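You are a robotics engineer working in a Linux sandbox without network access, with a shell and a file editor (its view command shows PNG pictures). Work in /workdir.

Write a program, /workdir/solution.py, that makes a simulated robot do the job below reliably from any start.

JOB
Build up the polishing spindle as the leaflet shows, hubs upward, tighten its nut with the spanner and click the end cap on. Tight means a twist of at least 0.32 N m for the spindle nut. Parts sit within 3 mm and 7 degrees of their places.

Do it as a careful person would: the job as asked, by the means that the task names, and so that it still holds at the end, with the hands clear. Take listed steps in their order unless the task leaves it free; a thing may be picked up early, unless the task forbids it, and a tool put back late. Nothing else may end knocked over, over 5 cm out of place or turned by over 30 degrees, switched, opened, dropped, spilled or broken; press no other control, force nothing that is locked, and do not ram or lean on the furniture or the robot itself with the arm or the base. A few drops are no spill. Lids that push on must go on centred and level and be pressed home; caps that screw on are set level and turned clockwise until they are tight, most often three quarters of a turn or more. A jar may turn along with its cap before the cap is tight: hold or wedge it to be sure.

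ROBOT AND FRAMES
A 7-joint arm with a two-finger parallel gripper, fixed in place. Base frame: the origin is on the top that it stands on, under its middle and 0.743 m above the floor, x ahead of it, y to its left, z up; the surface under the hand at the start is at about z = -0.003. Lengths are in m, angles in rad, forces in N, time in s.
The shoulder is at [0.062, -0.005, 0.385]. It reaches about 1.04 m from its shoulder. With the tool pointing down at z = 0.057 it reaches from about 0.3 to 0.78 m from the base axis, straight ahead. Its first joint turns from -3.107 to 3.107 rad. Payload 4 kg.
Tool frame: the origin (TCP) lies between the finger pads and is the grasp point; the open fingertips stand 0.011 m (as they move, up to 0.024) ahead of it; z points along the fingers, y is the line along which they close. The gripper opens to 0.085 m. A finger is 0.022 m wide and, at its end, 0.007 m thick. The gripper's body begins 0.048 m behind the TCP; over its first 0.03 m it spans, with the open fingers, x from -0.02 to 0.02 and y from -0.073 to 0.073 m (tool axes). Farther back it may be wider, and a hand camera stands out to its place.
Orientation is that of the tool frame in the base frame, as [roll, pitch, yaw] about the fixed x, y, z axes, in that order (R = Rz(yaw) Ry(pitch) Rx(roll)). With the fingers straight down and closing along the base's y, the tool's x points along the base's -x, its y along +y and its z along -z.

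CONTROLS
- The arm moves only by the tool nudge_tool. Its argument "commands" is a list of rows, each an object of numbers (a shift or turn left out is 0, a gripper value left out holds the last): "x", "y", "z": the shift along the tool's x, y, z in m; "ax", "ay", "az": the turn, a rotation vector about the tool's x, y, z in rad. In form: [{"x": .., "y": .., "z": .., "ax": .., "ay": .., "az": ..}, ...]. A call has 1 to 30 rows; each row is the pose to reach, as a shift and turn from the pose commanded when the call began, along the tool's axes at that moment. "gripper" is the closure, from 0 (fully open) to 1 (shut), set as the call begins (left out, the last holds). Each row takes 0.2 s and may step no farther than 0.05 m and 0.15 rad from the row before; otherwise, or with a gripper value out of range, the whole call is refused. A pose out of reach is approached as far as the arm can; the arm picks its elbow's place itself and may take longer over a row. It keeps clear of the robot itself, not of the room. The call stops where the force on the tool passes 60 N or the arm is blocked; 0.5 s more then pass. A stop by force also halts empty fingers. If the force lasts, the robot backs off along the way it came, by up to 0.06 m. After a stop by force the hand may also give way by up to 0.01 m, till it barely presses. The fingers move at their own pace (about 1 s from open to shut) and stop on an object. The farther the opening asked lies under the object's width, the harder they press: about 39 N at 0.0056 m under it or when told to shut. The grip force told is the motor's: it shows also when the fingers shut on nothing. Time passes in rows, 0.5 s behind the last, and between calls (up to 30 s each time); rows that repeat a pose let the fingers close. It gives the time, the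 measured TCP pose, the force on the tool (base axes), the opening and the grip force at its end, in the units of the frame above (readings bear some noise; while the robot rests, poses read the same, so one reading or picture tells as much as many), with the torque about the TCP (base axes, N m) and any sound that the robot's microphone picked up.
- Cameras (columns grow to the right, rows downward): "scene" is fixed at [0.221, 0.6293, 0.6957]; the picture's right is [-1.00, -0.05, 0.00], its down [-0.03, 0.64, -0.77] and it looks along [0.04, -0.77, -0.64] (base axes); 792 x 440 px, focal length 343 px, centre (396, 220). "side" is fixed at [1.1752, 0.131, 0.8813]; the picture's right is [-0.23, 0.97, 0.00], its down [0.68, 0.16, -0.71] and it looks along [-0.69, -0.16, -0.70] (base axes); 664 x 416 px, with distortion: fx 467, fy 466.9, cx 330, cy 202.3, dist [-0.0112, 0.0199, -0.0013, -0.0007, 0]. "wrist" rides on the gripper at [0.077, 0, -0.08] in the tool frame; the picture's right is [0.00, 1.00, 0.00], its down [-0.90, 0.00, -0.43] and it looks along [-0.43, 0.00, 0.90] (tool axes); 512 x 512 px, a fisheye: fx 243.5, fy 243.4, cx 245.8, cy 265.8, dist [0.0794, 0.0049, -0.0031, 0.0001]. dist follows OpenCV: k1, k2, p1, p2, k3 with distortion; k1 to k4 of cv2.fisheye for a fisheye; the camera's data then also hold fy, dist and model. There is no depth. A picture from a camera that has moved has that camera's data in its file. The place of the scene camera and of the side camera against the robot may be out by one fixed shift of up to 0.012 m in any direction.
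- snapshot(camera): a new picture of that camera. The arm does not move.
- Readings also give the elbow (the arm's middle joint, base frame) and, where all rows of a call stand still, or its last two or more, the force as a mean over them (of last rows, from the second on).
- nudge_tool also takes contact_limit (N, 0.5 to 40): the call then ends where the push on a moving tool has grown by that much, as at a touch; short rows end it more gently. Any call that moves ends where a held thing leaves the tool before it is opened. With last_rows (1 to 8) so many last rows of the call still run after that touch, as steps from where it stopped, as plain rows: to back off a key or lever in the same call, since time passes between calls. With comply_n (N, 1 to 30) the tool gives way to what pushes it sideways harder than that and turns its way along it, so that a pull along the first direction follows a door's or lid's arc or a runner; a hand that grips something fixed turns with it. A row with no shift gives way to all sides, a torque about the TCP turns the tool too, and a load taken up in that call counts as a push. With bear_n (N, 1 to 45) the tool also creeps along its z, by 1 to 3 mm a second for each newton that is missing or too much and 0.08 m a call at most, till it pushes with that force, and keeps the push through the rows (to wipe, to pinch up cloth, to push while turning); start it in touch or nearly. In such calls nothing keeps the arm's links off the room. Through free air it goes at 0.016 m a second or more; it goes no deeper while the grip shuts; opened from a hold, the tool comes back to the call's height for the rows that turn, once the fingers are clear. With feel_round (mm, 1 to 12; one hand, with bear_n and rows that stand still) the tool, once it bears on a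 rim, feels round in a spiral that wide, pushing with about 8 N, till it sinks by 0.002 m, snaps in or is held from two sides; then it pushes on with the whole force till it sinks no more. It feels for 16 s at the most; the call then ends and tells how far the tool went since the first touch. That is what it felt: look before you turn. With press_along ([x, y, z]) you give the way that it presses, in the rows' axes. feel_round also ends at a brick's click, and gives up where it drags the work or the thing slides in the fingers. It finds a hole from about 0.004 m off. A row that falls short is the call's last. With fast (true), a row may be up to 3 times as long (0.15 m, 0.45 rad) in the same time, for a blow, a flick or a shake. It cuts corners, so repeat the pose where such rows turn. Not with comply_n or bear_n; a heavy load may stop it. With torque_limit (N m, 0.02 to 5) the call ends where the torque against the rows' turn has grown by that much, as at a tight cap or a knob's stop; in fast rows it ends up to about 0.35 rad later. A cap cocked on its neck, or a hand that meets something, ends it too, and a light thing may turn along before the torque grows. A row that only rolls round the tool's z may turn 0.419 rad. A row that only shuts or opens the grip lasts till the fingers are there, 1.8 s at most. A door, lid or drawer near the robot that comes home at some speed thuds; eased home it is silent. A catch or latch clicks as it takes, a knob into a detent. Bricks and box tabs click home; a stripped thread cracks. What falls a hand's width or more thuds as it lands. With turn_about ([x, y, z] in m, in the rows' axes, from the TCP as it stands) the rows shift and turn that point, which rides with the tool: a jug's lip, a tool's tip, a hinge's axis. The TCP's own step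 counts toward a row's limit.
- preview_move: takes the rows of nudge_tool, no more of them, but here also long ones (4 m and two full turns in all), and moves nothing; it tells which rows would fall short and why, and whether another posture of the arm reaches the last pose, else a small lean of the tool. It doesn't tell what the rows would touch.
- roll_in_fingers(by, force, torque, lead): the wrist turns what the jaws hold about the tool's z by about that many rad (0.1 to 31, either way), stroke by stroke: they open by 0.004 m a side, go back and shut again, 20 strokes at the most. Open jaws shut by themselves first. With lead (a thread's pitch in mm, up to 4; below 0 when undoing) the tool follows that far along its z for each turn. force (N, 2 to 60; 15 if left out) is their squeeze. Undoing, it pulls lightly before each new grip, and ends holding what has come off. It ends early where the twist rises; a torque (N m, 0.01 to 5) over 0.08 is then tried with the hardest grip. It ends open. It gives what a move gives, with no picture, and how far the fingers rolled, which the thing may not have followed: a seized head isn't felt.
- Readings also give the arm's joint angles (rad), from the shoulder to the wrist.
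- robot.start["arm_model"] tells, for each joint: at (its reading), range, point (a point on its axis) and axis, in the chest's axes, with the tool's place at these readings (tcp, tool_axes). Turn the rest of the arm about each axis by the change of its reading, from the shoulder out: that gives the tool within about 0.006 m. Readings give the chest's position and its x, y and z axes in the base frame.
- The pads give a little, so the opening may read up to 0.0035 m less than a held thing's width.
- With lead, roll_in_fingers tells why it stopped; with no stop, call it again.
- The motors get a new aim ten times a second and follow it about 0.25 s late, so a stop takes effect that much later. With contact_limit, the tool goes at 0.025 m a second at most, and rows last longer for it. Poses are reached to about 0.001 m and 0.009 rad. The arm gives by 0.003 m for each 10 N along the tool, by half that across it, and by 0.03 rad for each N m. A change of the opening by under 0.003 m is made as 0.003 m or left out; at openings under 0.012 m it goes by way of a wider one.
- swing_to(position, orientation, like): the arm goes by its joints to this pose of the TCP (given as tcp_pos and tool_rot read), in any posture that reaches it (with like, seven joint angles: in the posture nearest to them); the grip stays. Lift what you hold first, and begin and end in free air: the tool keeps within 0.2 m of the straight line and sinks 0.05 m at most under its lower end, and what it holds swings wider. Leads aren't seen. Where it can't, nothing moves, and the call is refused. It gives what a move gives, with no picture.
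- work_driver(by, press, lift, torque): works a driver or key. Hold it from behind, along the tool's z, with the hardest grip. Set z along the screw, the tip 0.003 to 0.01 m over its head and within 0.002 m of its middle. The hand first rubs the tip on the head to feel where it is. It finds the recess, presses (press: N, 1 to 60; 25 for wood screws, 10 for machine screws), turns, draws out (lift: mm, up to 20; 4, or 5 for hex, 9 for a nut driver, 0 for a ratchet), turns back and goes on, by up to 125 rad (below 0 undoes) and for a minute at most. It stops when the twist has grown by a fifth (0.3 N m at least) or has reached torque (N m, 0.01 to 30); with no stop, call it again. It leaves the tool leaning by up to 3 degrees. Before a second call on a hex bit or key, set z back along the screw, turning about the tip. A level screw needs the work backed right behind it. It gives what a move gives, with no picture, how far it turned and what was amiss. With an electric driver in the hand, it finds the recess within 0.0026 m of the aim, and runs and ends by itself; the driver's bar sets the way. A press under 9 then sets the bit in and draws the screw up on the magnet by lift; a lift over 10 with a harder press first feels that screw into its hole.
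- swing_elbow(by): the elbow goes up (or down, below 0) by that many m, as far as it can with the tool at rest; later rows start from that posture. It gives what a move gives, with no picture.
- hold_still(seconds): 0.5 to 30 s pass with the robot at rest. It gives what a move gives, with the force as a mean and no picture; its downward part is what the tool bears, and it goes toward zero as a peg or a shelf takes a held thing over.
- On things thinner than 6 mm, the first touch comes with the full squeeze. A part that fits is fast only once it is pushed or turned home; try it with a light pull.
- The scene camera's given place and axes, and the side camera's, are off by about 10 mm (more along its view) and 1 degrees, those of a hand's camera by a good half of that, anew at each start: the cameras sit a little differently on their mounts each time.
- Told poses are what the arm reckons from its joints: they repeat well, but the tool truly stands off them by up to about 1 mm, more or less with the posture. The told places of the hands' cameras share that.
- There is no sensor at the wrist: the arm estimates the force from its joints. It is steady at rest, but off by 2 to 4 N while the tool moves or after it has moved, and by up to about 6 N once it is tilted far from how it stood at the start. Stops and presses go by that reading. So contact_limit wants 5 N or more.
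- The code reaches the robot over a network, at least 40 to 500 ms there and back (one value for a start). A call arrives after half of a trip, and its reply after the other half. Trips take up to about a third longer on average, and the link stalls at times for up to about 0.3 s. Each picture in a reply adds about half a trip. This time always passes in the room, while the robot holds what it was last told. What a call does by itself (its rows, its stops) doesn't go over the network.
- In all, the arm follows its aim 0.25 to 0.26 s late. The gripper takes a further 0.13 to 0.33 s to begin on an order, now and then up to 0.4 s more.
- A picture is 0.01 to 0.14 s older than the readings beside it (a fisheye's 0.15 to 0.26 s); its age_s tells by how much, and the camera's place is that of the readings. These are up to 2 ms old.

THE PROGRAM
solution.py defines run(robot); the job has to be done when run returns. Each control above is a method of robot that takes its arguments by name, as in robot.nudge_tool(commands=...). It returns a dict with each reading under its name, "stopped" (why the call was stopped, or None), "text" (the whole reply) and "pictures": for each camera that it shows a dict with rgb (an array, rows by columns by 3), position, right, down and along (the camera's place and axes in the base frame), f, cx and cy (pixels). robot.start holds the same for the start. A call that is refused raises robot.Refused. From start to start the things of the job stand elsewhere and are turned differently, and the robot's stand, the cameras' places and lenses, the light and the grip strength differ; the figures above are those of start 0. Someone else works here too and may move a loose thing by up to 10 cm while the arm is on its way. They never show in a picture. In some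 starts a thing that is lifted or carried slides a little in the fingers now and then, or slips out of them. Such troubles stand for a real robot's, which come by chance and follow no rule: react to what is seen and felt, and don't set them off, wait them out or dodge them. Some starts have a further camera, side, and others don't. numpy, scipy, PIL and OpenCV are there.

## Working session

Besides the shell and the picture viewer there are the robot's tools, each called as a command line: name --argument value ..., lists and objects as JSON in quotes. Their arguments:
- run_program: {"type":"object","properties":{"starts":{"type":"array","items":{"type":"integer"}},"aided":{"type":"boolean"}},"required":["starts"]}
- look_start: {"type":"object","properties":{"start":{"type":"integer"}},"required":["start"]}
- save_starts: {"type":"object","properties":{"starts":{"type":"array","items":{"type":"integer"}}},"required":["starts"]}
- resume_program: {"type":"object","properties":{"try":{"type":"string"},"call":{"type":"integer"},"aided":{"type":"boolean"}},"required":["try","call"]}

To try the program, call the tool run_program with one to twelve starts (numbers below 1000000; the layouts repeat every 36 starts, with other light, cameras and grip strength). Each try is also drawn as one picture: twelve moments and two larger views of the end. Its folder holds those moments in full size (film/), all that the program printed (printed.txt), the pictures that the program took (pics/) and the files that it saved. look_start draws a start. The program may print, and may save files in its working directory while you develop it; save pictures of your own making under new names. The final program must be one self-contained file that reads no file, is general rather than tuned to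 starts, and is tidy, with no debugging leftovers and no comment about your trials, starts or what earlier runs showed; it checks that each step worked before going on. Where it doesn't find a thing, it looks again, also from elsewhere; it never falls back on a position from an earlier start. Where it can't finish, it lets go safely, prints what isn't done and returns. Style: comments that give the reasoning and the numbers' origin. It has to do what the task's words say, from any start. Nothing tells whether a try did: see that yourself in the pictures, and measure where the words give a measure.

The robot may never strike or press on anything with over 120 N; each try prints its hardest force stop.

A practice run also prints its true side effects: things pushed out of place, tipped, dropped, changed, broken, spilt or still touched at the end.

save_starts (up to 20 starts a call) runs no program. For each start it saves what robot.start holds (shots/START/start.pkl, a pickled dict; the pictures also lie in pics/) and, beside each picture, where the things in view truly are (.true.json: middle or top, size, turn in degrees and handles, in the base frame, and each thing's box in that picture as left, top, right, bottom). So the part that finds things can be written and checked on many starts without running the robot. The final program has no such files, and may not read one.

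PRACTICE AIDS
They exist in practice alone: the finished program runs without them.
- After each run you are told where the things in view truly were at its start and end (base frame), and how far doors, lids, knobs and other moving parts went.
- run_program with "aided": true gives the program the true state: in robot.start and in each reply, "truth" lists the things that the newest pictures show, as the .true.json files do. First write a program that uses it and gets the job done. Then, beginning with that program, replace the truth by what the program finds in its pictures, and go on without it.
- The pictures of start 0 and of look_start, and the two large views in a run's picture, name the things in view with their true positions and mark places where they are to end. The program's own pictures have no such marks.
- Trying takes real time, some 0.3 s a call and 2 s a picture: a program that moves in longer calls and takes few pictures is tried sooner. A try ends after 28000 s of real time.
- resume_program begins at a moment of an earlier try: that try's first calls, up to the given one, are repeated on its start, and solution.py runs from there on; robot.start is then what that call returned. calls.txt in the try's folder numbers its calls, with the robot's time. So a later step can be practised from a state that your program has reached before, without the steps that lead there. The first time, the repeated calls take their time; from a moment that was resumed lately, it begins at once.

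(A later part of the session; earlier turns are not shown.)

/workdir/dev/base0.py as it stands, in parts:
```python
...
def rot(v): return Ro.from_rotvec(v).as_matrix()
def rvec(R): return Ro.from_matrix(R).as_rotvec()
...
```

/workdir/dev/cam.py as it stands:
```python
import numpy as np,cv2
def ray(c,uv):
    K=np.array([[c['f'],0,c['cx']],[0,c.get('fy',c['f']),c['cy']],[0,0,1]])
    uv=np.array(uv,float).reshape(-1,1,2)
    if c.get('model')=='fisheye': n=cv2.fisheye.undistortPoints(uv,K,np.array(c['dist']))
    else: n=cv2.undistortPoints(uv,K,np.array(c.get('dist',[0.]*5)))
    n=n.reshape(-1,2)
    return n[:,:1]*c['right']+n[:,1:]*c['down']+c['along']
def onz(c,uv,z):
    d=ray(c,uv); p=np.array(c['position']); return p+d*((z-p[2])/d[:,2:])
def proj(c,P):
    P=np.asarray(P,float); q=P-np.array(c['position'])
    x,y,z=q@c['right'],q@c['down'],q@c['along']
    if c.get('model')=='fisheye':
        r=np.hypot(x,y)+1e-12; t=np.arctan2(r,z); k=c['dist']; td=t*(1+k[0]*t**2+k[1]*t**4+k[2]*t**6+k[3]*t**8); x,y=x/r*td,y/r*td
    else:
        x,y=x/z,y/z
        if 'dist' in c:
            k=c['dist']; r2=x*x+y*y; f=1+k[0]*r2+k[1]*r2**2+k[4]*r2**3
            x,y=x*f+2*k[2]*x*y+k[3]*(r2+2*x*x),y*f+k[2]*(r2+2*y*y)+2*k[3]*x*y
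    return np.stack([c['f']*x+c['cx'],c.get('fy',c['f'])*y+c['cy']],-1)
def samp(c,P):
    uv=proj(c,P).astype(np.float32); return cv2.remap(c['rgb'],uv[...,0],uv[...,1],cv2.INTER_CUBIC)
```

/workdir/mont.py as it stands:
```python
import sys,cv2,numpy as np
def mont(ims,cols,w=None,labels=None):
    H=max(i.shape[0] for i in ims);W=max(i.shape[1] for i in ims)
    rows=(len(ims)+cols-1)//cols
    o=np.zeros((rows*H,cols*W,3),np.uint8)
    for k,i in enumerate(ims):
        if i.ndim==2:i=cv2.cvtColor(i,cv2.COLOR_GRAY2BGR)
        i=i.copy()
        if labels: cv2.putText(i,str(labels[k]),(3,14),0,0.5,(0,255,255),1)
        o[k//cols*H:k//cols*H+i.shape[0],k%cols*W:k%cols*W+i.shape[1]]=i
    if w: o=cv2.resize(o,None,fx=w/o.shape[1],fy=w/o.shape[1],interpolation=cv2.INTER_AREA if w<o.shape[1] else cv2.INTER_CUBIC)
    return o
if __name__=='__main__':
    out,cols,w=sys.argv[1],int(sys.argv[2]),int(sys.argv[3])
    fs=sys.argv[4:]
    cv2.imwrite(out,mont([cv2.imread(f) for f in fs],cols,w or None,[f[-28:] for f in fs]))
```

```bash
cd /workdir/dev; python - <<'E'
import pickle,sys,json
sys.path.insert(0,'..')
from mont import mont
from cam import *
from base0 import *
for s in (0,36,72,3,39,75,9,45,81,14,50,27,999999):
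    d=pickle.load(open(f'../shots/{s}/start.pkl','rb'))
    T=json.load(open(f'../shots/{s}/pics/000_wrist.true.json'))['things']
    print(s,d['tcp_pos'],list(d['pictures']),[t['centre'] for t in T if 'wheel' in t['name']], d['pictures']['wrist']['f'])
d=pickle.load(open(f'../shots/0/start.pkl','rb')); m=d['arm_model']
def fk(q,m,d):
    R=np.eye(3);t=np.zeros(3);pts=[];ax=[]
    for i in range(7):
        a=np.array(m['axis'][i]);a/=np.linalg.norm(a);p=np.array(m['point'][i]);r=rot(a*(q[i]-m['at'][i]))
        pts.append(R@p+t+d['chest position']);ax.append(R@a)
        t=t+R@(p-r@p);R=R@r
    return R@m['tcp']+t+d['chest position'],R@np.array(m['tool_axes']).T,np.array(pts),np.array(ax)
for n,r,l,p,R in pickle.load(open('../runs/004_start0/log.pkl','rb'))[::2]:
    P,RR,_,_=fk(l['joint angles'],m,d); c=r['pictures'].get('wrist'); Rm=Ro.from_euler('xyz',l['tool_rot']).as_matrix()
    print(n,((P-l['tcp_pos'])*1e3).round(1),(rvec(RR.T@Rm)*1e3).round(1), None if c is None else ((Rm.T@(c['position']-l['tcp_pos'])*1e3).round(1),(Rm.T@c['along']).round(4)))
np.set_printoptions(suppress=True,precision=4)
for x in fk(np.zeros(7),m,d): print(x)
ims=[];L=[0,3,9,14,33,18,4,10]
for s in L:
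    d=pickle.load(open(f'../shots/{s}/start.pkl','rb'))
    X,Y=np.meshgrid(np.arange(-.3,1.3,.0034),np.arange(1.,-.9,-.0034))
    im=samp(d['pictures']['side'],np.stack([X,Y,0*X],-1))[...,::-1].copy()
    im=(255*(im/255.)**.6).astype(np.uint8)
    for r in (.235,.73,.98): cv2.circle(im,(int(.36/.0034),int(1/.0034)),int(r/.0034),(0,255,0),1)
    ims.append(im)
cv2.imwrite('../tmp/a.png',mont(ims,4,None,L))
E
```

```text
0 [0.3323, 0.1766, 0.5095] ['scene', 'wrist', 'side'] [[0.647, 0.081, 0.011], [0.536, -0.124, 0.011], [0.228, -0.003, 0.011]] 243.5
36 [0.4166, -0.1956, 0.4726] ['scene', 'wrist', 'side'] [[0.647, 0.081, 0.007], [0.536, -0.124, 0.007], [0.228, -0.003, 0.007]] 243.5
72 [0.3458, 0.3029, 0.482] ['scene', 'wrist', 'side'] [[0.647, 0.081, 0.007], [0.536, -0.124, 0.007], [0.228, -0.003, 0.007]] 243.5
3 [0.3741, 0.042, 0.4989] ['scene', 'wrist', 'side'] [[0.254, 0.151, 0.012], [0.392, 0.061, 0.012], [0.716, 0.148, 0.012]] 243.5
39 [0.4585, -0.1838, 0.431] ['scene', 'wrist', 'side'] [[0.254, 0.151, 0.006], [0.392, 0.061, 0.006], [0.716, 0.148, 0.006]] 243.5
75 [0.43, -0.1622, 0.4772] ['scene', 'wrist', 'side'] [[0.254, 0.151, 0.006], [0.392, 0.061, 0.006], [0.716, 0.148, 0.006]] 243.5
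9 [0.4274, -0.1502, 0.4453] ['scene', 'wrist', 'side'] [[0.925, 0.43, 0.007], [0.48, 0.194, 0.007], [0.319, 0.314, 0.007]] 243.5
45 [0.4487, 0.1014, 0.4499] ['scene', 'wrist', 'side'] [[0.925, 0.43, 0.007], [0.48, 0.194, 0.007], [0.319, 0.314, 0.007]] 243.5
81 [0.1868, 0.3265, 0.4838] ['scene', 'wrist', 'side'] [[0.925, 0.43, 0.013], [0.48, 0.194, 0.013], [0.319, 0.314, 0.013]] 243.5
14 [0.4503, 0.092, 0.4684] ['scene', 'wrist', 'side'] [[0.943, 0.372, 0.006], [0.746, 0.222, 0.006], [0.348, 0.124, 0.006]] 243.5
50 [0.4147, 0.1978, 0.4749] ['scene', 'wrist', 'side'] [[0.943, 0.372, 0.014], [0.746, 0.222, 0.014], [0.348, 0.124, 0.014]] 243.5
27 [0.343, -0.1544, 0.5017] ['scene', 'wrist', 'side'] [[0.719, -0.495, 0.004], [0.609, -0.339, 0.004], [0.354, -0.214, 0.004]] 243.5
999999 [0.455, 0.072, 0.4385] ['scene', 'wrist', 'side'] [[0.719, -0.495, 0.014], [0.609, -0.339, 0.014], [0.354, -0.214, 0.014]] 243.5
s0 [-0.2  0.4  0.1] [-0.9  0.6  0.3] (array([ 77.8,   0.4, -81.3]), array([-0.4281, -0.0014,  0.9037]))
leaf0 [ 0.1  0.1 -0.5] [ 0.4 -0.2 -0.7] (array([ 77.4,  -0.4, -80.9]), array([-0.4327, -0.0013,  0.9015]))
leaf2 [ 0.1  0.1 -0.3] [-1.1 -0.9 -0.1] (array([ 77.3,   0.8, -81.1]), array([-0.4307, -0.0042,  0.9026]))
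leaf4 [0.2 0.1 0.1] [2.1 0.  0.1] (array([ 77.6,   0. , -81.7]), array([-4.312e-01,  3.000e-04,  9.023e-01]))
sp0 [-0.6  0.6  0.2] [ 0.1  0.2 -0.1] (array([ 77.5,   0.5, -81.7]), array([-4.289e-01, -9.000e-04,  9.032e-01]))
sp2 [ 0.5 -0.2  0.2] [ 0.4  1.2 -1.8] (array([ 77.8,  -0.2, -81.3]), array([-4.282e-01, -1.000e-04,  9.037e-01]))
scene2 [ 0.5 -0.2  0.2] [ 0.4  1.2 -1.8] None
span0 [0.  0.1 0.2] [-0.9  0.2 -1.3] (array([ 77.7,   0.3, -81.6]), array([-4.287e-01, -8.000e-04,  9.035e-01]))
nut [-0.6 -0.1 -0.1] [-2.7 -0.1  0.8] (array([ 77.6,   0.7, -81.7]), array([-4.287e-01, -9.000e-04,  9.035e-01]))
fl [0.  0.  0.2] [ 0.9  0.9 -0.2] (array([ 77.7,  -0.1, -81.3]), array([-0.4286, -0.0012,  0.9036]))
[0.0599 0.0013 1.4295]
[[-1.      0.0001  0.    ]
 [-0.0001 -1.     -0.    ]
 [ 0.     -0.      1.    ]]
[[ 0.06    0.      0.2565]
 [ 0.06   -0.0054  0.3848]
 [ 0.06   -0.0117  0.5952]
 [ 0.06   -0.0054  0.8056]
 [ 0.06    0.001   1.0141]
 [ 0.06    0.0011  1.12  ]
 [ 0.0599  0.0013  1.2875]]
[[ 0.      0.      1.    ]
 [-0.0001  1.      0.    ]
 [-0.     -0.     -1.    ]
 [ 0.      1.     -0.    ]
 [-0.0001 -0.     -1.    ]
 [-0.0001  1.     -0.    ]
 [-0.      0.     -1.    ]]
```

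View /workdir/tmp/a.png

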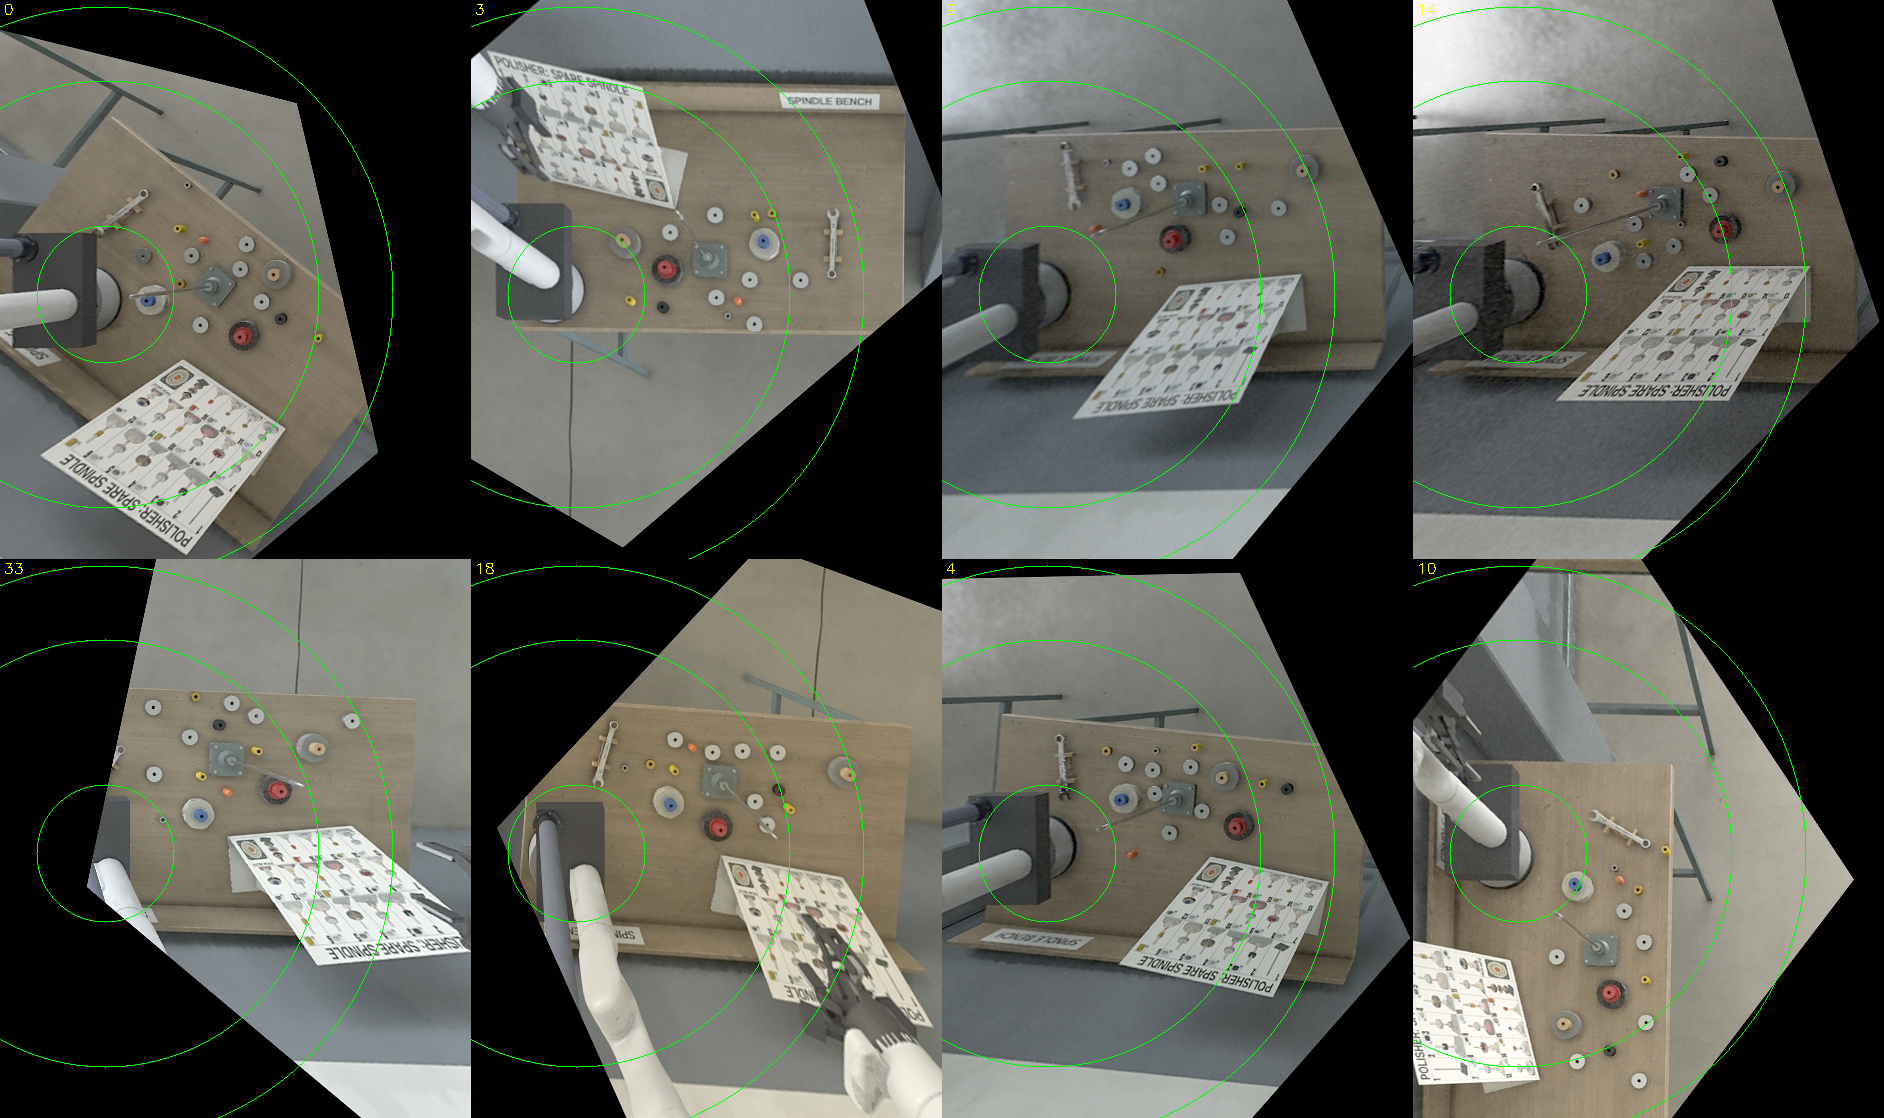

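```bash
cd /workdir/dev; cat > stats.py <<'E'
import pickle,sys,json,os,collections
from cam import *
from base0 import *
np.set_printoptions(suppress=True,precision=2,linewidth=200)
rings={'flange':(.016,.009),'shaft collar':(.013,.012),'spacer':(.0092,.018),'thrust washer':(.011,.008),'end cap':(.004,.018),'spindle nut':(.008,.01),'felt wheel':(.012,.028),'brush wheel':(.012,.028),'mop wheel':(.012,.028)}
def f(c):
    l=np.log(np.asarray(c,float)+4); return np.stack([l.mean(-1),l[...,0]-l[...,1],l[...,1]-l[...,2]],-1)
S=collections.defaultdict(list)
a=np.linspace(0,2*np.pi,40,endpoint=False); C=np.stack([np.cos(a),np.sin(a),0*a],1)[None]
for s in sorted(map(int,os.listdir('../shots'))):
    d=pickle.load(open(f'../shots/{s}/start.pkl','rb'));c=d['pictures']['wrist']
    T=[t for t in json.load(open(f'../shots/{s}/pics/000_wrist.true.json'))['things'] if t['name'] in rings and t['box'][3]<290 and t['box'][2]<490]
    if not T: continue
    g=np.median(f(c['rgb'][485:505,200:280]).reshape(-1,3),0)
    tb=[]
    for t in T:
        b=t['box'];p=onz(c,[[(b[0]+b[2])/2-.5,(b[1]+b[3])/2-.5]],t['centre'][2])[0];p[2]=t['foot_top_z'][0]
        r,h=rings[t['name']]
        w=np.median(f(samp(c,p+C*(t['size'][0]/2+.018)))[0],0);tb.append(w)
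        S[t['name']].append(np.median(f(samp(c,p+C*r+[0,0,h]))[0],0)-w)
        if 'wheel' in t['name']: S[t['name']+' body'].append(np.median(f(samp(c,p+C*.038+[0,0,.016]))[0],0)-w)
    w=np.median(tb,0);S['table'].append(w);S['grip'].append(g);S['table-grip'].append(w-g)
for k,v in S.items(): print(f'{k:18}',len(v),np.median(v,0),np.percentile(v,3,0),np.percentile(v,97,0))
E
python stats.py; cd ..; python mont.py tmp/b.png 6 1900 $(for i in $(seq 12 35); do echo shots/$i/pics/000_wrist.png; done)
```

```text
Traceback (most recent call last):
  File "/workdir/dev/stats.py", line 12, in <module>
    T=[t for t in json.load(open(f'../shots/{s}/pics/000_wrist.true.json'))['things'] if t['name'] in rings and t['box'][3]<290 and t['box'][2]<490]
                                                                                                                ~^^^^^^^
KeyError: 'box'
```

View /workdir/tmp/b.png

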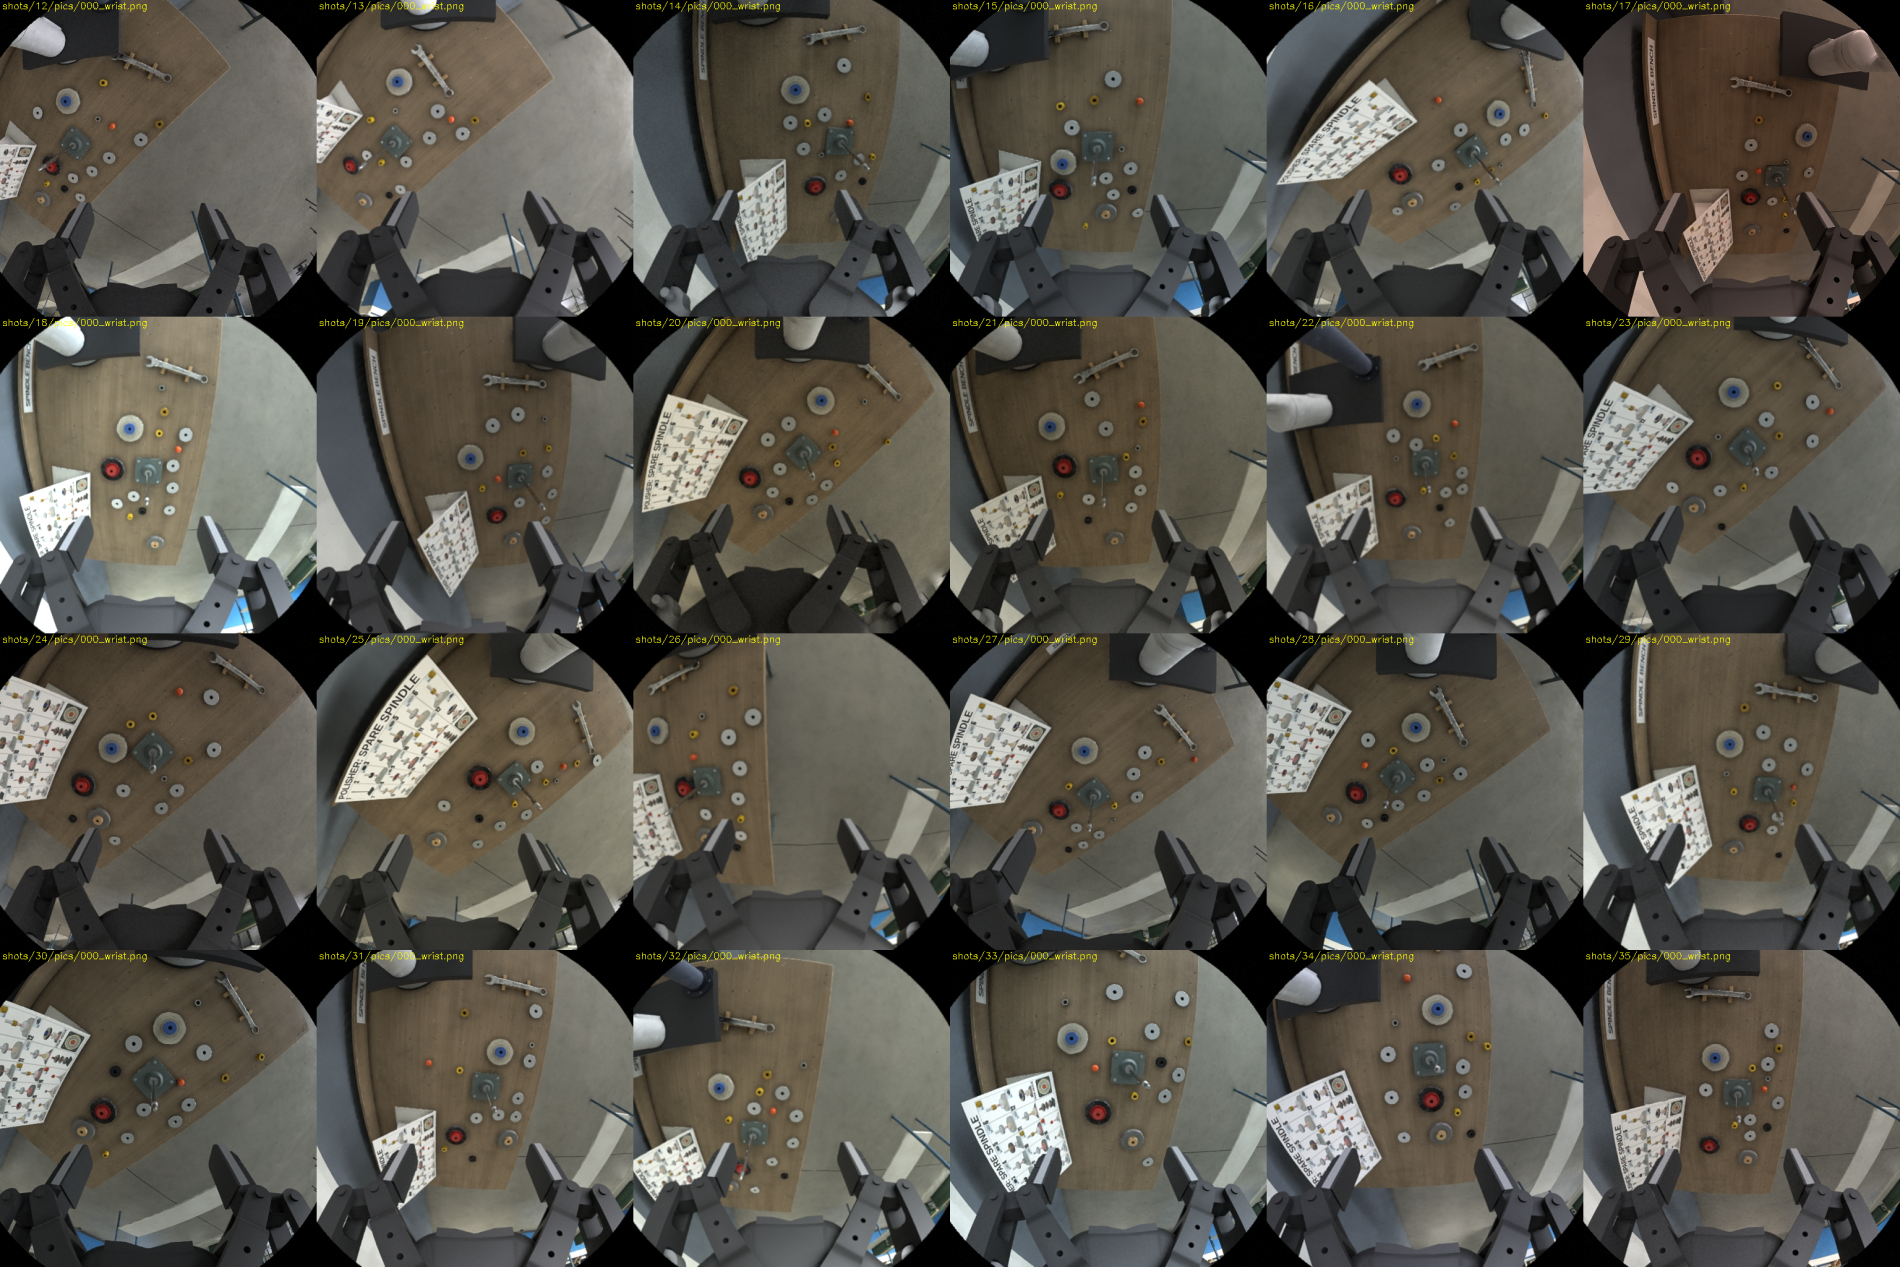

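```bash
cd /workdir/dev; sed -i "s/if t\['name'\] in rings and/if t['name'] in rings and 'box' in t and/" stats.py; python stats.py
python - <<'E'
import pickle,sys
from cam import *
from base0 import *
np.set_printoptions(suppress=True,precision=3)
# stand geometry by triangulation in start 0
d=pickle.load(open('../shots/0/start.pkl','rb'))['pictures']
def tri(obs):
    A=np.zeros((3,3));b=np.zeros(3)
    for n,uv in obs:
        r=ray(d[n],[uv])[0];r/=np.linalg.norm(r);M=np.eye(3)-np.outer(r,r);A+=M;b+=M@d[n]['position']
    return np.linalg.solve(A,b)
print('plate',tri([('wrist',(261,93)),('side',(445,142)),('scene',(452,316))]),tri([('wrist',(88,105)),('side',(322,122)),('scene',(446,211))]))
print('pole',tri([('wrist',(236,6)),('side',(433,112)),('scene',(537,302))]))
print(onz(d['scene'],[(559,321),(517,213)],.1), onz(d['scene'],[(537,302)],.11),onz(d['scene'],[(663,0)],.6))
E
```

```text
flange             180 [ 0.54 -0.15 -0.2 ] [ 0.41 -0.17 -0.22] [ 0.71 -0.13 -0.18]
brush wheel        27 [-0.09  0.83 -0.14] [-0.17  0.73 -0.16] [-0.01  0.92 -0.11]
brush wheel body   27 [-0.91 -0.07 -0.2 ] [-1.08 -0.11 -0.23] [-0.58 -0.02 -0.16]
spacer             64 [0.27 0.03 0.57] [0.13 0.01 0.41] [0.4  0.06 0.68]
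mop wheel          41 [-0.04 -0.49 -0.7 ] [-0.13 -0.52 -0.72] [ 0.06 -0.45 -0.66]
mop wheel body     41 [ 0.43 -0.11 -0.11] [ 0.39 -0.12 -0.13] [ 0.53 -0.1  -0.09]
thrust washer      40 [-0.04  0.09  0.64] [-0.14  0.07  0.5 ] [0.14 0.11 0.75]
spindle nut        43 [ 0.28 -0.11 -0.16] [ 0.11 -0.14 -0.19] [ 0.44 -0.09 -0.13]
end cap            43 [-0.    0.68  0.38] [-0.13  0.63  0.26] [0.11 0.73 0.48]
table              44 [4.32 0.13 0.23] [4.01 0.08 0.19] [4.57 0.18 0.32]
grip               44 [ 3.92 -0.02  0.  ] [ 3.18 -0.07 -0.08] [4.61 0.03 0.08]
table-grip         44 [0.48 0.14 0.25] [-0.22  0.13  0.19] [0.96 0.16 0.28]
shaft collar       9 [-1.   -0.15 -0.2 ] [-1.22 -0.18 -0.23] [-0.73 -0.09 -0.16]
felt wheel         4 [0.43 0.07 0.13] [0.38 0.05 0.12] [0.45 0.08 0.13]
felt wheel body    4 [ 0.07 -0.12 -0.16] [ 0.03 -0.14 -0.16] [ 0.07 -0.12 -0.15]
plate [0.128 0.208 0.109] [ 0.119 -0.135  0.111]
pole [-0.058  0.161  0.086]
[[-0.086  0.218  0.1  ]
 [-0.078 -0.127  0.1  ]] [[-0.049  0.181  0.11 ]] [[-0.239 -0.145  0.6  ]]
```

```bash
mkdir -p /workdir/src; cd /workdir/src; cat > 00_head.py <<'E'
"""Build up the polishing spindle, tighten its nut with the spanner, click the cap on."""
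from collections import namedtuple

import cv2
import numpy as np
from scipy import ndimage
from scipy.optimize import least_squares
from scipy.spatial.transform import Rotation

UP = np.array([0.0, 0.0, 1.0])


class Trouble(Exception):
    """A step did not work out."""


# ---------------------------------------------------------------- geometry

def turn(vector):
    """Rotation matrix (or a stack of them) of a rotation vector."""
    return Rotation.from_rotvec(vector).as_matrix()


def turn_vector(matrix):
    return Rotation.from_matrix(matrix).as_rotvec()


def about(axis, angle):
    """Rotation about coordinate axis 0, 1 or 2; angle may be an array."""
    return turn(np.multiply.outer(angle, np.eye(3)[axis]))


def level(angle):
    """Level unit vector(s) with this bearing."""
    angle = np.asarray(angle, float)
    return np.stack([np.cos(angle), np.sin(angle), 0 * angle], -1)


def bearing(vector):
    return np.arctan2(vector[..., 1], vector[..., 0])


def length(vector):
    return np.linalg.norm(vector, axis=-1)


def apart(a, b):
    """Distance as seen from above."""
    return length(np.asarray(a)[..., :2] - np.asarray(b)[..., :2])


def wrap(angle, period=2 * np.pi):
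    return (angle + period / 2) % period - period / 2


def at_height(point, z):
    return np.array([point[0], point[1], z])


def hand_axes(heading, lean):
    """Tool axes with level jaws. The camera is on the side of the heading; with lean > 0 the
    fingers point that way too, which brings the camera on top."""
    return about(2, heading) @ about(1, -np.asarray(lean, float)) @ np.diag([1.0, -1.0, -1.0])


E
cat > 10_kin.py <<'E'
# ---------------------------------------------------------------- the arm

class Kinematics:
    """The arm as robot.start describes it. All methods take stacks of postures or poses."""

    def __init__(self, start):
        model = start["arm_model"]
        chest, axes = np.array(start["chest position"]), np.array(start["chest axes"])
        self.at, self.range = np.array(model["at"]), np.array(model["range"])
        self.points = np.array(model["point"]) @ axes + chest
        self.axes = np.array(model["axis"]) @ axes
        self.axes /= length(self.axes)[:, None]
        self.tcp = np.array(model["tcp"]) @ axes + chest
        self.tool = turn(turn_vector((np.array(model["tool_axes"]) @ axes).T))
        self.shoulder = at_height(self.points[0], self.points[1, 2])
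        self.upper = length(self.points[3] - self.points[1])
        self.fore = length(self.points[5] - self.points[3])
        self.hand = length(self.tcp - self.points[5])

    def forward(self, q):
        """TCP, tool axes, and a point and an axis for each joint."""
        R, shift = np.tile(np.eye(3), (len(q), 1, 1)), np.zeros((len(q), 3))
        points, axes = [], []
        for point, axis, change in zip(self.points, self.axes, (q - self.at).T):
            points.append(R @ point + shift)
            axes.append(R @ axis)
            R = R @ turn(np.outer(change, axis))
            shift = points[-1] - R @ point
        return R @ self.tcp + shift, R @ self.tool, np.stack(points, 1), np.stack(axes, 1)

    def follow(self, q, p, R):
        """The postures nearest to q that reach the poses, and which of them are usable."""
        q = q.copy()
        for _ in range(10):
            tcp, tool, points, axes = self.forward(q)
            error = np.hstack([p - tcp, 0.3 * turn_vector(R @ tool.transpose(0, 2, 1))])
            if np.abs(error).max() < 1e-4:
                break
            Jt = np.dstack([np.cross(axes, tcp[:, None] - points), 0.3 * axes])
            damped = Jt.transpose(0, 2, 1) @ Jt + 1e-4 * np.eye(6)
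            step = (Jt @ np.linalg.solve(damped, error[..., None]))[..., 0]
            q += step / np.maximum(1, np.abs(step).max(1) / 0.4)[:, None]
        # The margin to the joint ends leaves room for corrections made on the spot.
        inside = (q > self.range[:, 0] + 0.07) & (q < self.range[:, 1] - 0.07)
        return q, (length(error) < 1e-3) & inside.all(1)

    def postures(self, p, R, wrist):
        """Elbow-up postures for the poses; wrist (+1 or -1) is the sign of the wrist's bend."""
        reach = p - self.hand * R[:, :, 2] - self.shoulder
        a, b = self.upper, self.fore
        q = np.zeros((len(p), 7))
        q[:, 0] = bearing(reach)
        q[:, 3] = np.arccos(np.clip((length(reach) ** 2 - a * a - b * b) / (2 * a * b), -1, 0.999))
        q[:, 1] = (np.arctan2(length(reach[:, :2]), reach[:, 2])
                   - np.arctan2(b * np.sin(q[:, 3]), a + b * np.cos(q[:, 3])))
        forearm = about(2, q[:, 0]) @ about(1, q[:, 1] + q[:, 3])
        rest = forearm.transpose(0, 2, 1) @ R @ np.diag([-1.0, -1.0, 1.0])
        q[:, 4] = -np.arctan2(wrist * rest[:, 1, 2], wrist * rest[:, 0, 2])
        q[:, 5] = wrist * np.arccos(np.clip(rest[:, 2, 2], -1, 1))
        q[:, 6] = -np.arctan2(wrist * rest[:, 2, 1], -wrist * rest[:, 2, 0])
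        return self.follow(q, p, R)


E
cat > ../dev/e3.py <<'E'
import pickle,time
def run(robot):
    K=Kinematics(robot.start); log=[('start',robot.start,robot.start['pictures']['wrist'])]
    P=np.array([t['centre'] for t in robot.start['truth'] if t['name']!='leaflet'])
    cam=np.array([.0775,0,-.0814])
    az=bearing(P-K.shoulder); r=apart(P,K.shoulder)
    c=P.mean(0); u=np.linalg.svd((P-c)[:,:2])[2][0]; u=np.r_[u,0]; u*=np.sign(u@(c-K.shoulder))
    s=(P-c)@u
    V=[(c+u*(s.max()-.15),.42,0,.6),(c,.45,.8,.3),(c+u*(s.min()+.05),.42,-.7,.1)]
    sp=c-u*.42
    if apart(sp,K.shoulder)<.3: sp=K.shoulder+level(bearing(c-K.shoulder)+.9)*.33
    V.append((sp,.42,1.5,-.1)); V.append((c,.42,2.3,-.2)); V.append((c,.42,-2.0,0))
    q0=np.array(robot.start['joint angles'])
    for t,h,dy,lean in V:
        R=hand_axes(bearing(t-K.shoulder)+dy,lean); p=at_height(t,h)-R@cam
        for k in range(12):
            q,ok=K.postures(p[None],R[None],1)
            if ok[0]: break
            p=p+level(bearing(p-K.shoulder))*.02*np.sign(.55-apart(p,K.shoulder))
        n=int(np.ceil(np.abs(q[0]-q0).max()/2.5))
        for i in range(1,n+1):
            qi=q0+(q[0]-q0)*i/n; pi,Ri,_,_=K.forward(qi[None]); t0=time.time()
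            try: rep=robot.swing_to(position=pi[0].tolist(),orientation=Rotation.from_matrix(Ri[0]).as_euler('xyz').tolist(),like=qi.tolist())
            except robot.Refused as e: print('REFUSED',e); continue
            print(rep['t'],round(time.time()-t0,1),rep['stopped'],np.abs(qi-q0).max().round(2),(np.array(rep['joint angles'])-qi).round(3),((rep['tcp_pos']-pi[0])*1e3).round(1))
        q0=q[0]
        rep=robot.hold_still(seconds=.5)
        sn=robot.snapshot(camera='wrist'); rep['truth']=sn.get('truth')
        log.append(('v',rep,sn['pictures']['wrist']))
    pickle.dump(log,open('log.pkl','wb'))
E
cat 00_head.py 10_kin.py ../dev/e3.py > ../solution.py
```

```text
(no output)
```

run_program --starts '[0,3,9]' --aided true

```text
start 0: the program ran to its end; ended at 55 s after 21 calls; force stops 0; side effects: none; picture: runs/008_start0/film.png
truly, at the start (base frame, m): shaft collar middle [0.659, -0.07, 0.003], turned 132.0 degrees; flange middle [0.595, -0.012, 0.001], turned 62.0 degrees; felt wheel middle [0.647, 0.081, 0.011], turned -141.0 degrees; flange middle [0.357, 0.146, 0.001], turned 112.0 degrees; spacer middle [0.79, -0.134, 0.006], turned -130.0 degrees; flange middle [0.545, 0.182, 0.001], turned 144.0 degrees; brush wheel middle [0.536, -0.124, 0.011], turned 42.0 degrees; flange middle [0.194, 0.146, 0.001], turned 159.0 degrees; spacer middle [0.32, 0.236, 0.006], turned 6.0 degrees; flange middle [0.389, -0.089, 0.001], turned 172.0 degrees; mop wheel middle [0.228, -0.003, 0.011], turned -122.0 degrees; flange middle [0.523, 0.099, 0.001], turned -124.0 degrees; thrust washer middle [0.318, 0.051, 0.001], turned 163.0 degrees; spindle nut middle [0.345, 0.385, 0.001], turned 162.0 degrees; end cap middle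 [0.4, 0.197, 0.006], turned 102.0 degrees
truly, at the end (base frame, m): shaft collar middle [0.659, -0.07, 0.003], turned 132.0 degrees; flange middle [0.595, -0.012, 0.001], turned 62.0 degrees; felt wheel middle [0.647, 0.081, 0.011], turned -141.0 degrees; flange middle [0.357, 0.146, 0.001], turned 112.0 degrees; spacer middle [0.79, -0.134, 0.006], turned -130.0 degrees; flange middle [0.545, 0.182, 0.001], turned 144.0 degrees; brush wheel middle [0.536, -0.124, 0.011], turned 42.0 degrees; flange middle [0.194, 0.146, 0.001], turned 159.0 degrees; spacer middle [0.32, 0.236, 0.006], turned 6.0 degrees; flange middle [0.389, -0.089, 0.001], turned 172.0 degrees; mop wheel middle [0.228, -0.003, 0.011], turned -122.0 degrees; flange middle [0.523, 0.099, 0.001], turned -124.0 degrees; thrust washer middle [0.318, 0.051, 0.001], turned 163.0 degrees; spindle nut middle [0.345, 0.385, 0.001], turned 162.0 degrees; end cap middle [0.4, 0.197, 0.006], turned 102.0 degrees
4.6 2.2 None 1.28 [ 0.013 -0.     0.014 -0.001  0.     0.002 -0.   ] [-0.2 -0.  -0.5]
9.1 2.1 None 2.56 [ 0.01   0.001  0.016 -0.002 -0.03   0.005  0.027] [-0.4 -0.1 -0.6]
14.8 2.0 None 1.31 [-0.07   0.002 -0.076  0.001  0.009 -0.006 -0.013] [ 0.2  0.  -0.2]
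23.4 3.4 None 2.35 [-0.114  0.002 -0.101 -0.002 -0.012  0.001  0.018] [ 0.5 -0.2  0.3]
29.2 2.1 None 1.33 [-0.14   0.004 -0.14  -0.002  0.003 -0.002 -0.006] [ 0.2  0.1 -0.2]
33.8 2.3 None 2.65 [-0.009  0.002 -0.01  -0.    -0.    -0.001  0.   ] [ 0.2  0.3 -0.3]
38.6 1.7 None 1.1 [ 0.009  0.001  0.014 -0.002 -0.005  0.002  0.008] [ 0.1 -0.5 -0. ]
46.9 3.2 None 2.22 [-0.003  0.    -0.003  0.001 -0.    -0.002  0.001] [ 0.1  0.1 -0. ]
54.0 3.2 None 4.44 [ 0.04  -0.004  0.056  0.004 -0.017 -0.002  0.017] [-0.3 -0.2  0.2]

start 3: the program ran to its end; ended at 54 s after 21 calls; force stops 0; side effects: none; picture: runs/008_start3/film.png
truly, at the start (base frame, m): shaft collar middle [0.376, -0.062, 0.004], turned 160.0 degrees; flange middle [0.402, 0.187, 0.002], turned -75.0 degrees; felt wheel middle [0.254, 0.151, 0.012], turned 22.0 degrees; flange middle [0.681, -0.119, 0.002], turned 47.0 degrees; spacer middle [0.27, -0.041, 0.007], turned 129.0 degrees; flange middle [0.555, -0.03, 0.002], turned 97.0 degrees; brush wheel middle [0.392, 0.061, 0.012], turned 176.0 degrees; flange middle [0.836, 0.028, 0.002], turned 51.0 degrees; spacer middle [0.685, 0.24, 0.007], turned 150.0 degrees; flange middle [0.552, 0.244, 0.002], turned -93.0 degrees; mop wheel middle [0.716, 0.148, 0.012], turned 11.0 degrees; flange middle [0.666, 0.029, 0.002], turned -149.0 degrees; thrust washer middle [0.741, 0.252, 0.002], turned -112.0 degrees; spindle nut middle [0.593, -0.092, 0.003], turned -155.0 degrees; end cap middle [0.626, -0.041, 0.007], turned -76.0 degrees
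truly, at the end (base frame, m): shaft collar middle [0.376, -0.062, 0.004], turned 160.0 degrees; flange middle [0.402, 0.187, 0.002], turned -75.0 degrees; felt wheel middle [0.254, 0.151, 0.012], turned 22.0 degrees; flange middle [0.681, -0.119, 0.002], turned 47.0 degrees; spacer middle [0.27, -0.041, 0.007], turned 129.0 degrees; flange middle [0.555, -0.03, 0.002], turned 97.0 degrees; brush wheel middle [0.392, 0.061, 0.012], turned 176.0 degrees; flange middle [0.836, 0.028, 0.002], turned 51.0 degrees; spacer middle [0.685, 0.24, 0.007], turned 150.0 degrees; flange middle [0.552, 0.244, 0.002], turned -93.0 degrees; mop wheel middle [0.716, 0.148, 0.012], turned 11.0 degrees; flange middle [0.666, 0.029, 0.002], turned -149.0 degrees; thrust washer middle [0.741, 0.252, 0.002], turned -112.0 degrees; spindle nut middle [0.593, -0.092, 0.003], turned -155.0 degrees; end cap middle [0.626, -0.041, 0.007], turned -76.0 degrees
4.4 2.1 None 1.27 [-0.     0.001 -0.001  0.    -0.002 -0.     0.004] [0.1 0.2 0.3]
8.9 2.2 None 2.54 [-0.01   0.002 -0.014 -0.005  0.022  0.01  -0.02 ] [-0.4 -0.2 -0.2]
14.3 2.1 None 1.2 [ 0.003  0.001 -0.003 -0.     0.005  0.    -0.012] [ 0.1  0.4 -0. ]
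22.9 3.6 None 2.31 [-0.07   0.003 -0.055 -0.003 -0.015 -0.003  0.021] [0.3 0.  0. ]
28.8 2.2 None 1.36 [-0.052 -0.    -0.048  0.002 -0.003 -0.004  0.006] [-0.2  0.1  0. ]
33.5 2.3 None 2.71 [-0.047 -0.    -0.056  0.002  0.009 -0.003 -0.016] [-0.5 -0.2 -0. ]
37.6 1.4 None 0.78 [ 0.018 -0.     0.033  0.003 -0.019 -0.006  0.013] [ 0.4 -0.1 -0.5]
46.0 3.2 None 2.21 [ 0.009  0.002  0.012 -0.001 -0.003 -0.     0.003] [ 0.2  0.2 -0.3]
53.1 3.3 None 4.42 [ 0.017  0.003  0.035 -0.004 -0.021  0.008  0.015] [-0.2 -0.1 -0.2]

start 9: the program ran to its end; ended at 54 s after 21 calls; force stops 0; side effects: none; picture: runs/008_start9/film.png
truly, at the start (base frame, m): shaft collar middle [0.698, 0.283, -0.001], turned 89.0 degrees; flange middle [0.323, 0.431, -0.002], turned 107.0 degrees; felt wheel middle [0.925, 0.43, 0.007], turned 143.0 degrees; flange middle [0.658, 0.199, -0.002], turned -48.0 degrees; spacer middle [0.704, 0.442, 0.002], turned -10.0 degrees; flange middle [0.832, 0.297, -0.002], turned 104.0 degrees; brush wheel middle [0.48, 0.194, 0.007], turned 112.0 degrees; flange middle [0.403, 0.474, -0.002], turned -108.0 degrees; spacer middle [0.579, 0.433, 0.002], turned -147.0 degrees; flange middle [0.631, 0.309, -0.002], turned 173.0 degrees; mop wheel middle [0.319, 0.314, 0.007], turned 87.0 degrees; flange middle [0.421, 0.381, -0.002], turned 62.0 degrees; thrust washer middle [0.425, 0.078, -0.003], turned 55.0 degrees; spindle nut middle [0.242, 0.452, -0.002], turned -85.0 degrees; end cap middle [0.209, 0.227, 0.003], turned 143.0 degrees
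truly, at the end (base frame, m): shaft collar middle [0.698, 0.283, -0.001], turned 89.0 degrees; flange middle [0.323, 0.431, -0.002], turned 107.0 degrees; felt wheel middle [0.925, 0.43, 0.007], turned 143.0 degrees; flange middle [0.658, 0.199, -0.002], turned -48.0 degrees; spacer middle [0.704, 0.442, 0.002], turned -10.0 degrees; flange middle [0.832, 0.297, -0.002], turned 104.0 degrees; brush wheel middle [0.48, 0.194, 0.007], turned 112.0 degrees; flange middle [0.403, 0.474, -0.002], turned -108.0 degrees; spacer middle [0.579, 0.433, 0.002], turned -147.0 degrees; flange middle [0.631, 0.309, -0.002], turned 173.0 degrees; mop wheel middle [0.319, 0.314, 0.007], turned 87.0 degrees; flange middle [0.421, 0.381, -0.002], turned 62.0 degrees; thrust washer middle [0.425, 0.078, -0.003], turned 55.0 degrees; spindle nut middle [0.242, 0.452, -0.002], turned -85.0 degrees; end cap middle [0.209, 0.227, 0.003], turned 143.0 degrees
4.6 2.1 None 1.29 [-0.012  0.002 -0.015 -0.007  0.006  0.007 -0.004] [-0.3 -0.2 -0.4]
9.1 2.1 None 2.57 [-0.002  0.001 -0.006 -0.004  0.013  0.003 -0.01 ] [0.5 0.  0.2]
14.4 1.9 None 1.14 [-0.023 -0.001 -0.037  0.001  0.022 -0.008 -0.022] [-0.2  0.3  0.3]
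22.4 3.2 None 2.1 [-0.039  0.002 -0.04  -0.002  0.002  0.002 -0.001] [-0.1 -0.2 -0.1]
28.1 2.1 None 1.29 [-0.048  0.    -0.056 -0.001  0.008 -0.001 -0.017] [-0.1 -0.   0.2]
32.7 2.3 None 2.58 [-0.076  0.001 -0.081 -0.003  0.007  0.001 -0.006] [-0.1 -0.2  0.4]
37.3 1.7 None 0.98 [ 0.001  0.     0.    -0.    -0.001 -0.     0.003] [ 0.4 -0.6 -0.2]
45.7 3.2 None 2.21 [ 0.008 -0.     0.019  0.    -0.015  0.001  0.008] [ 0.1  0.3 -0.1]
52.8 3.2 None 4.43 [ 0.018 -0.002  0.038  0.004 -0.026 -0.002  0.016] [-0.4 -0.   0.5]
```

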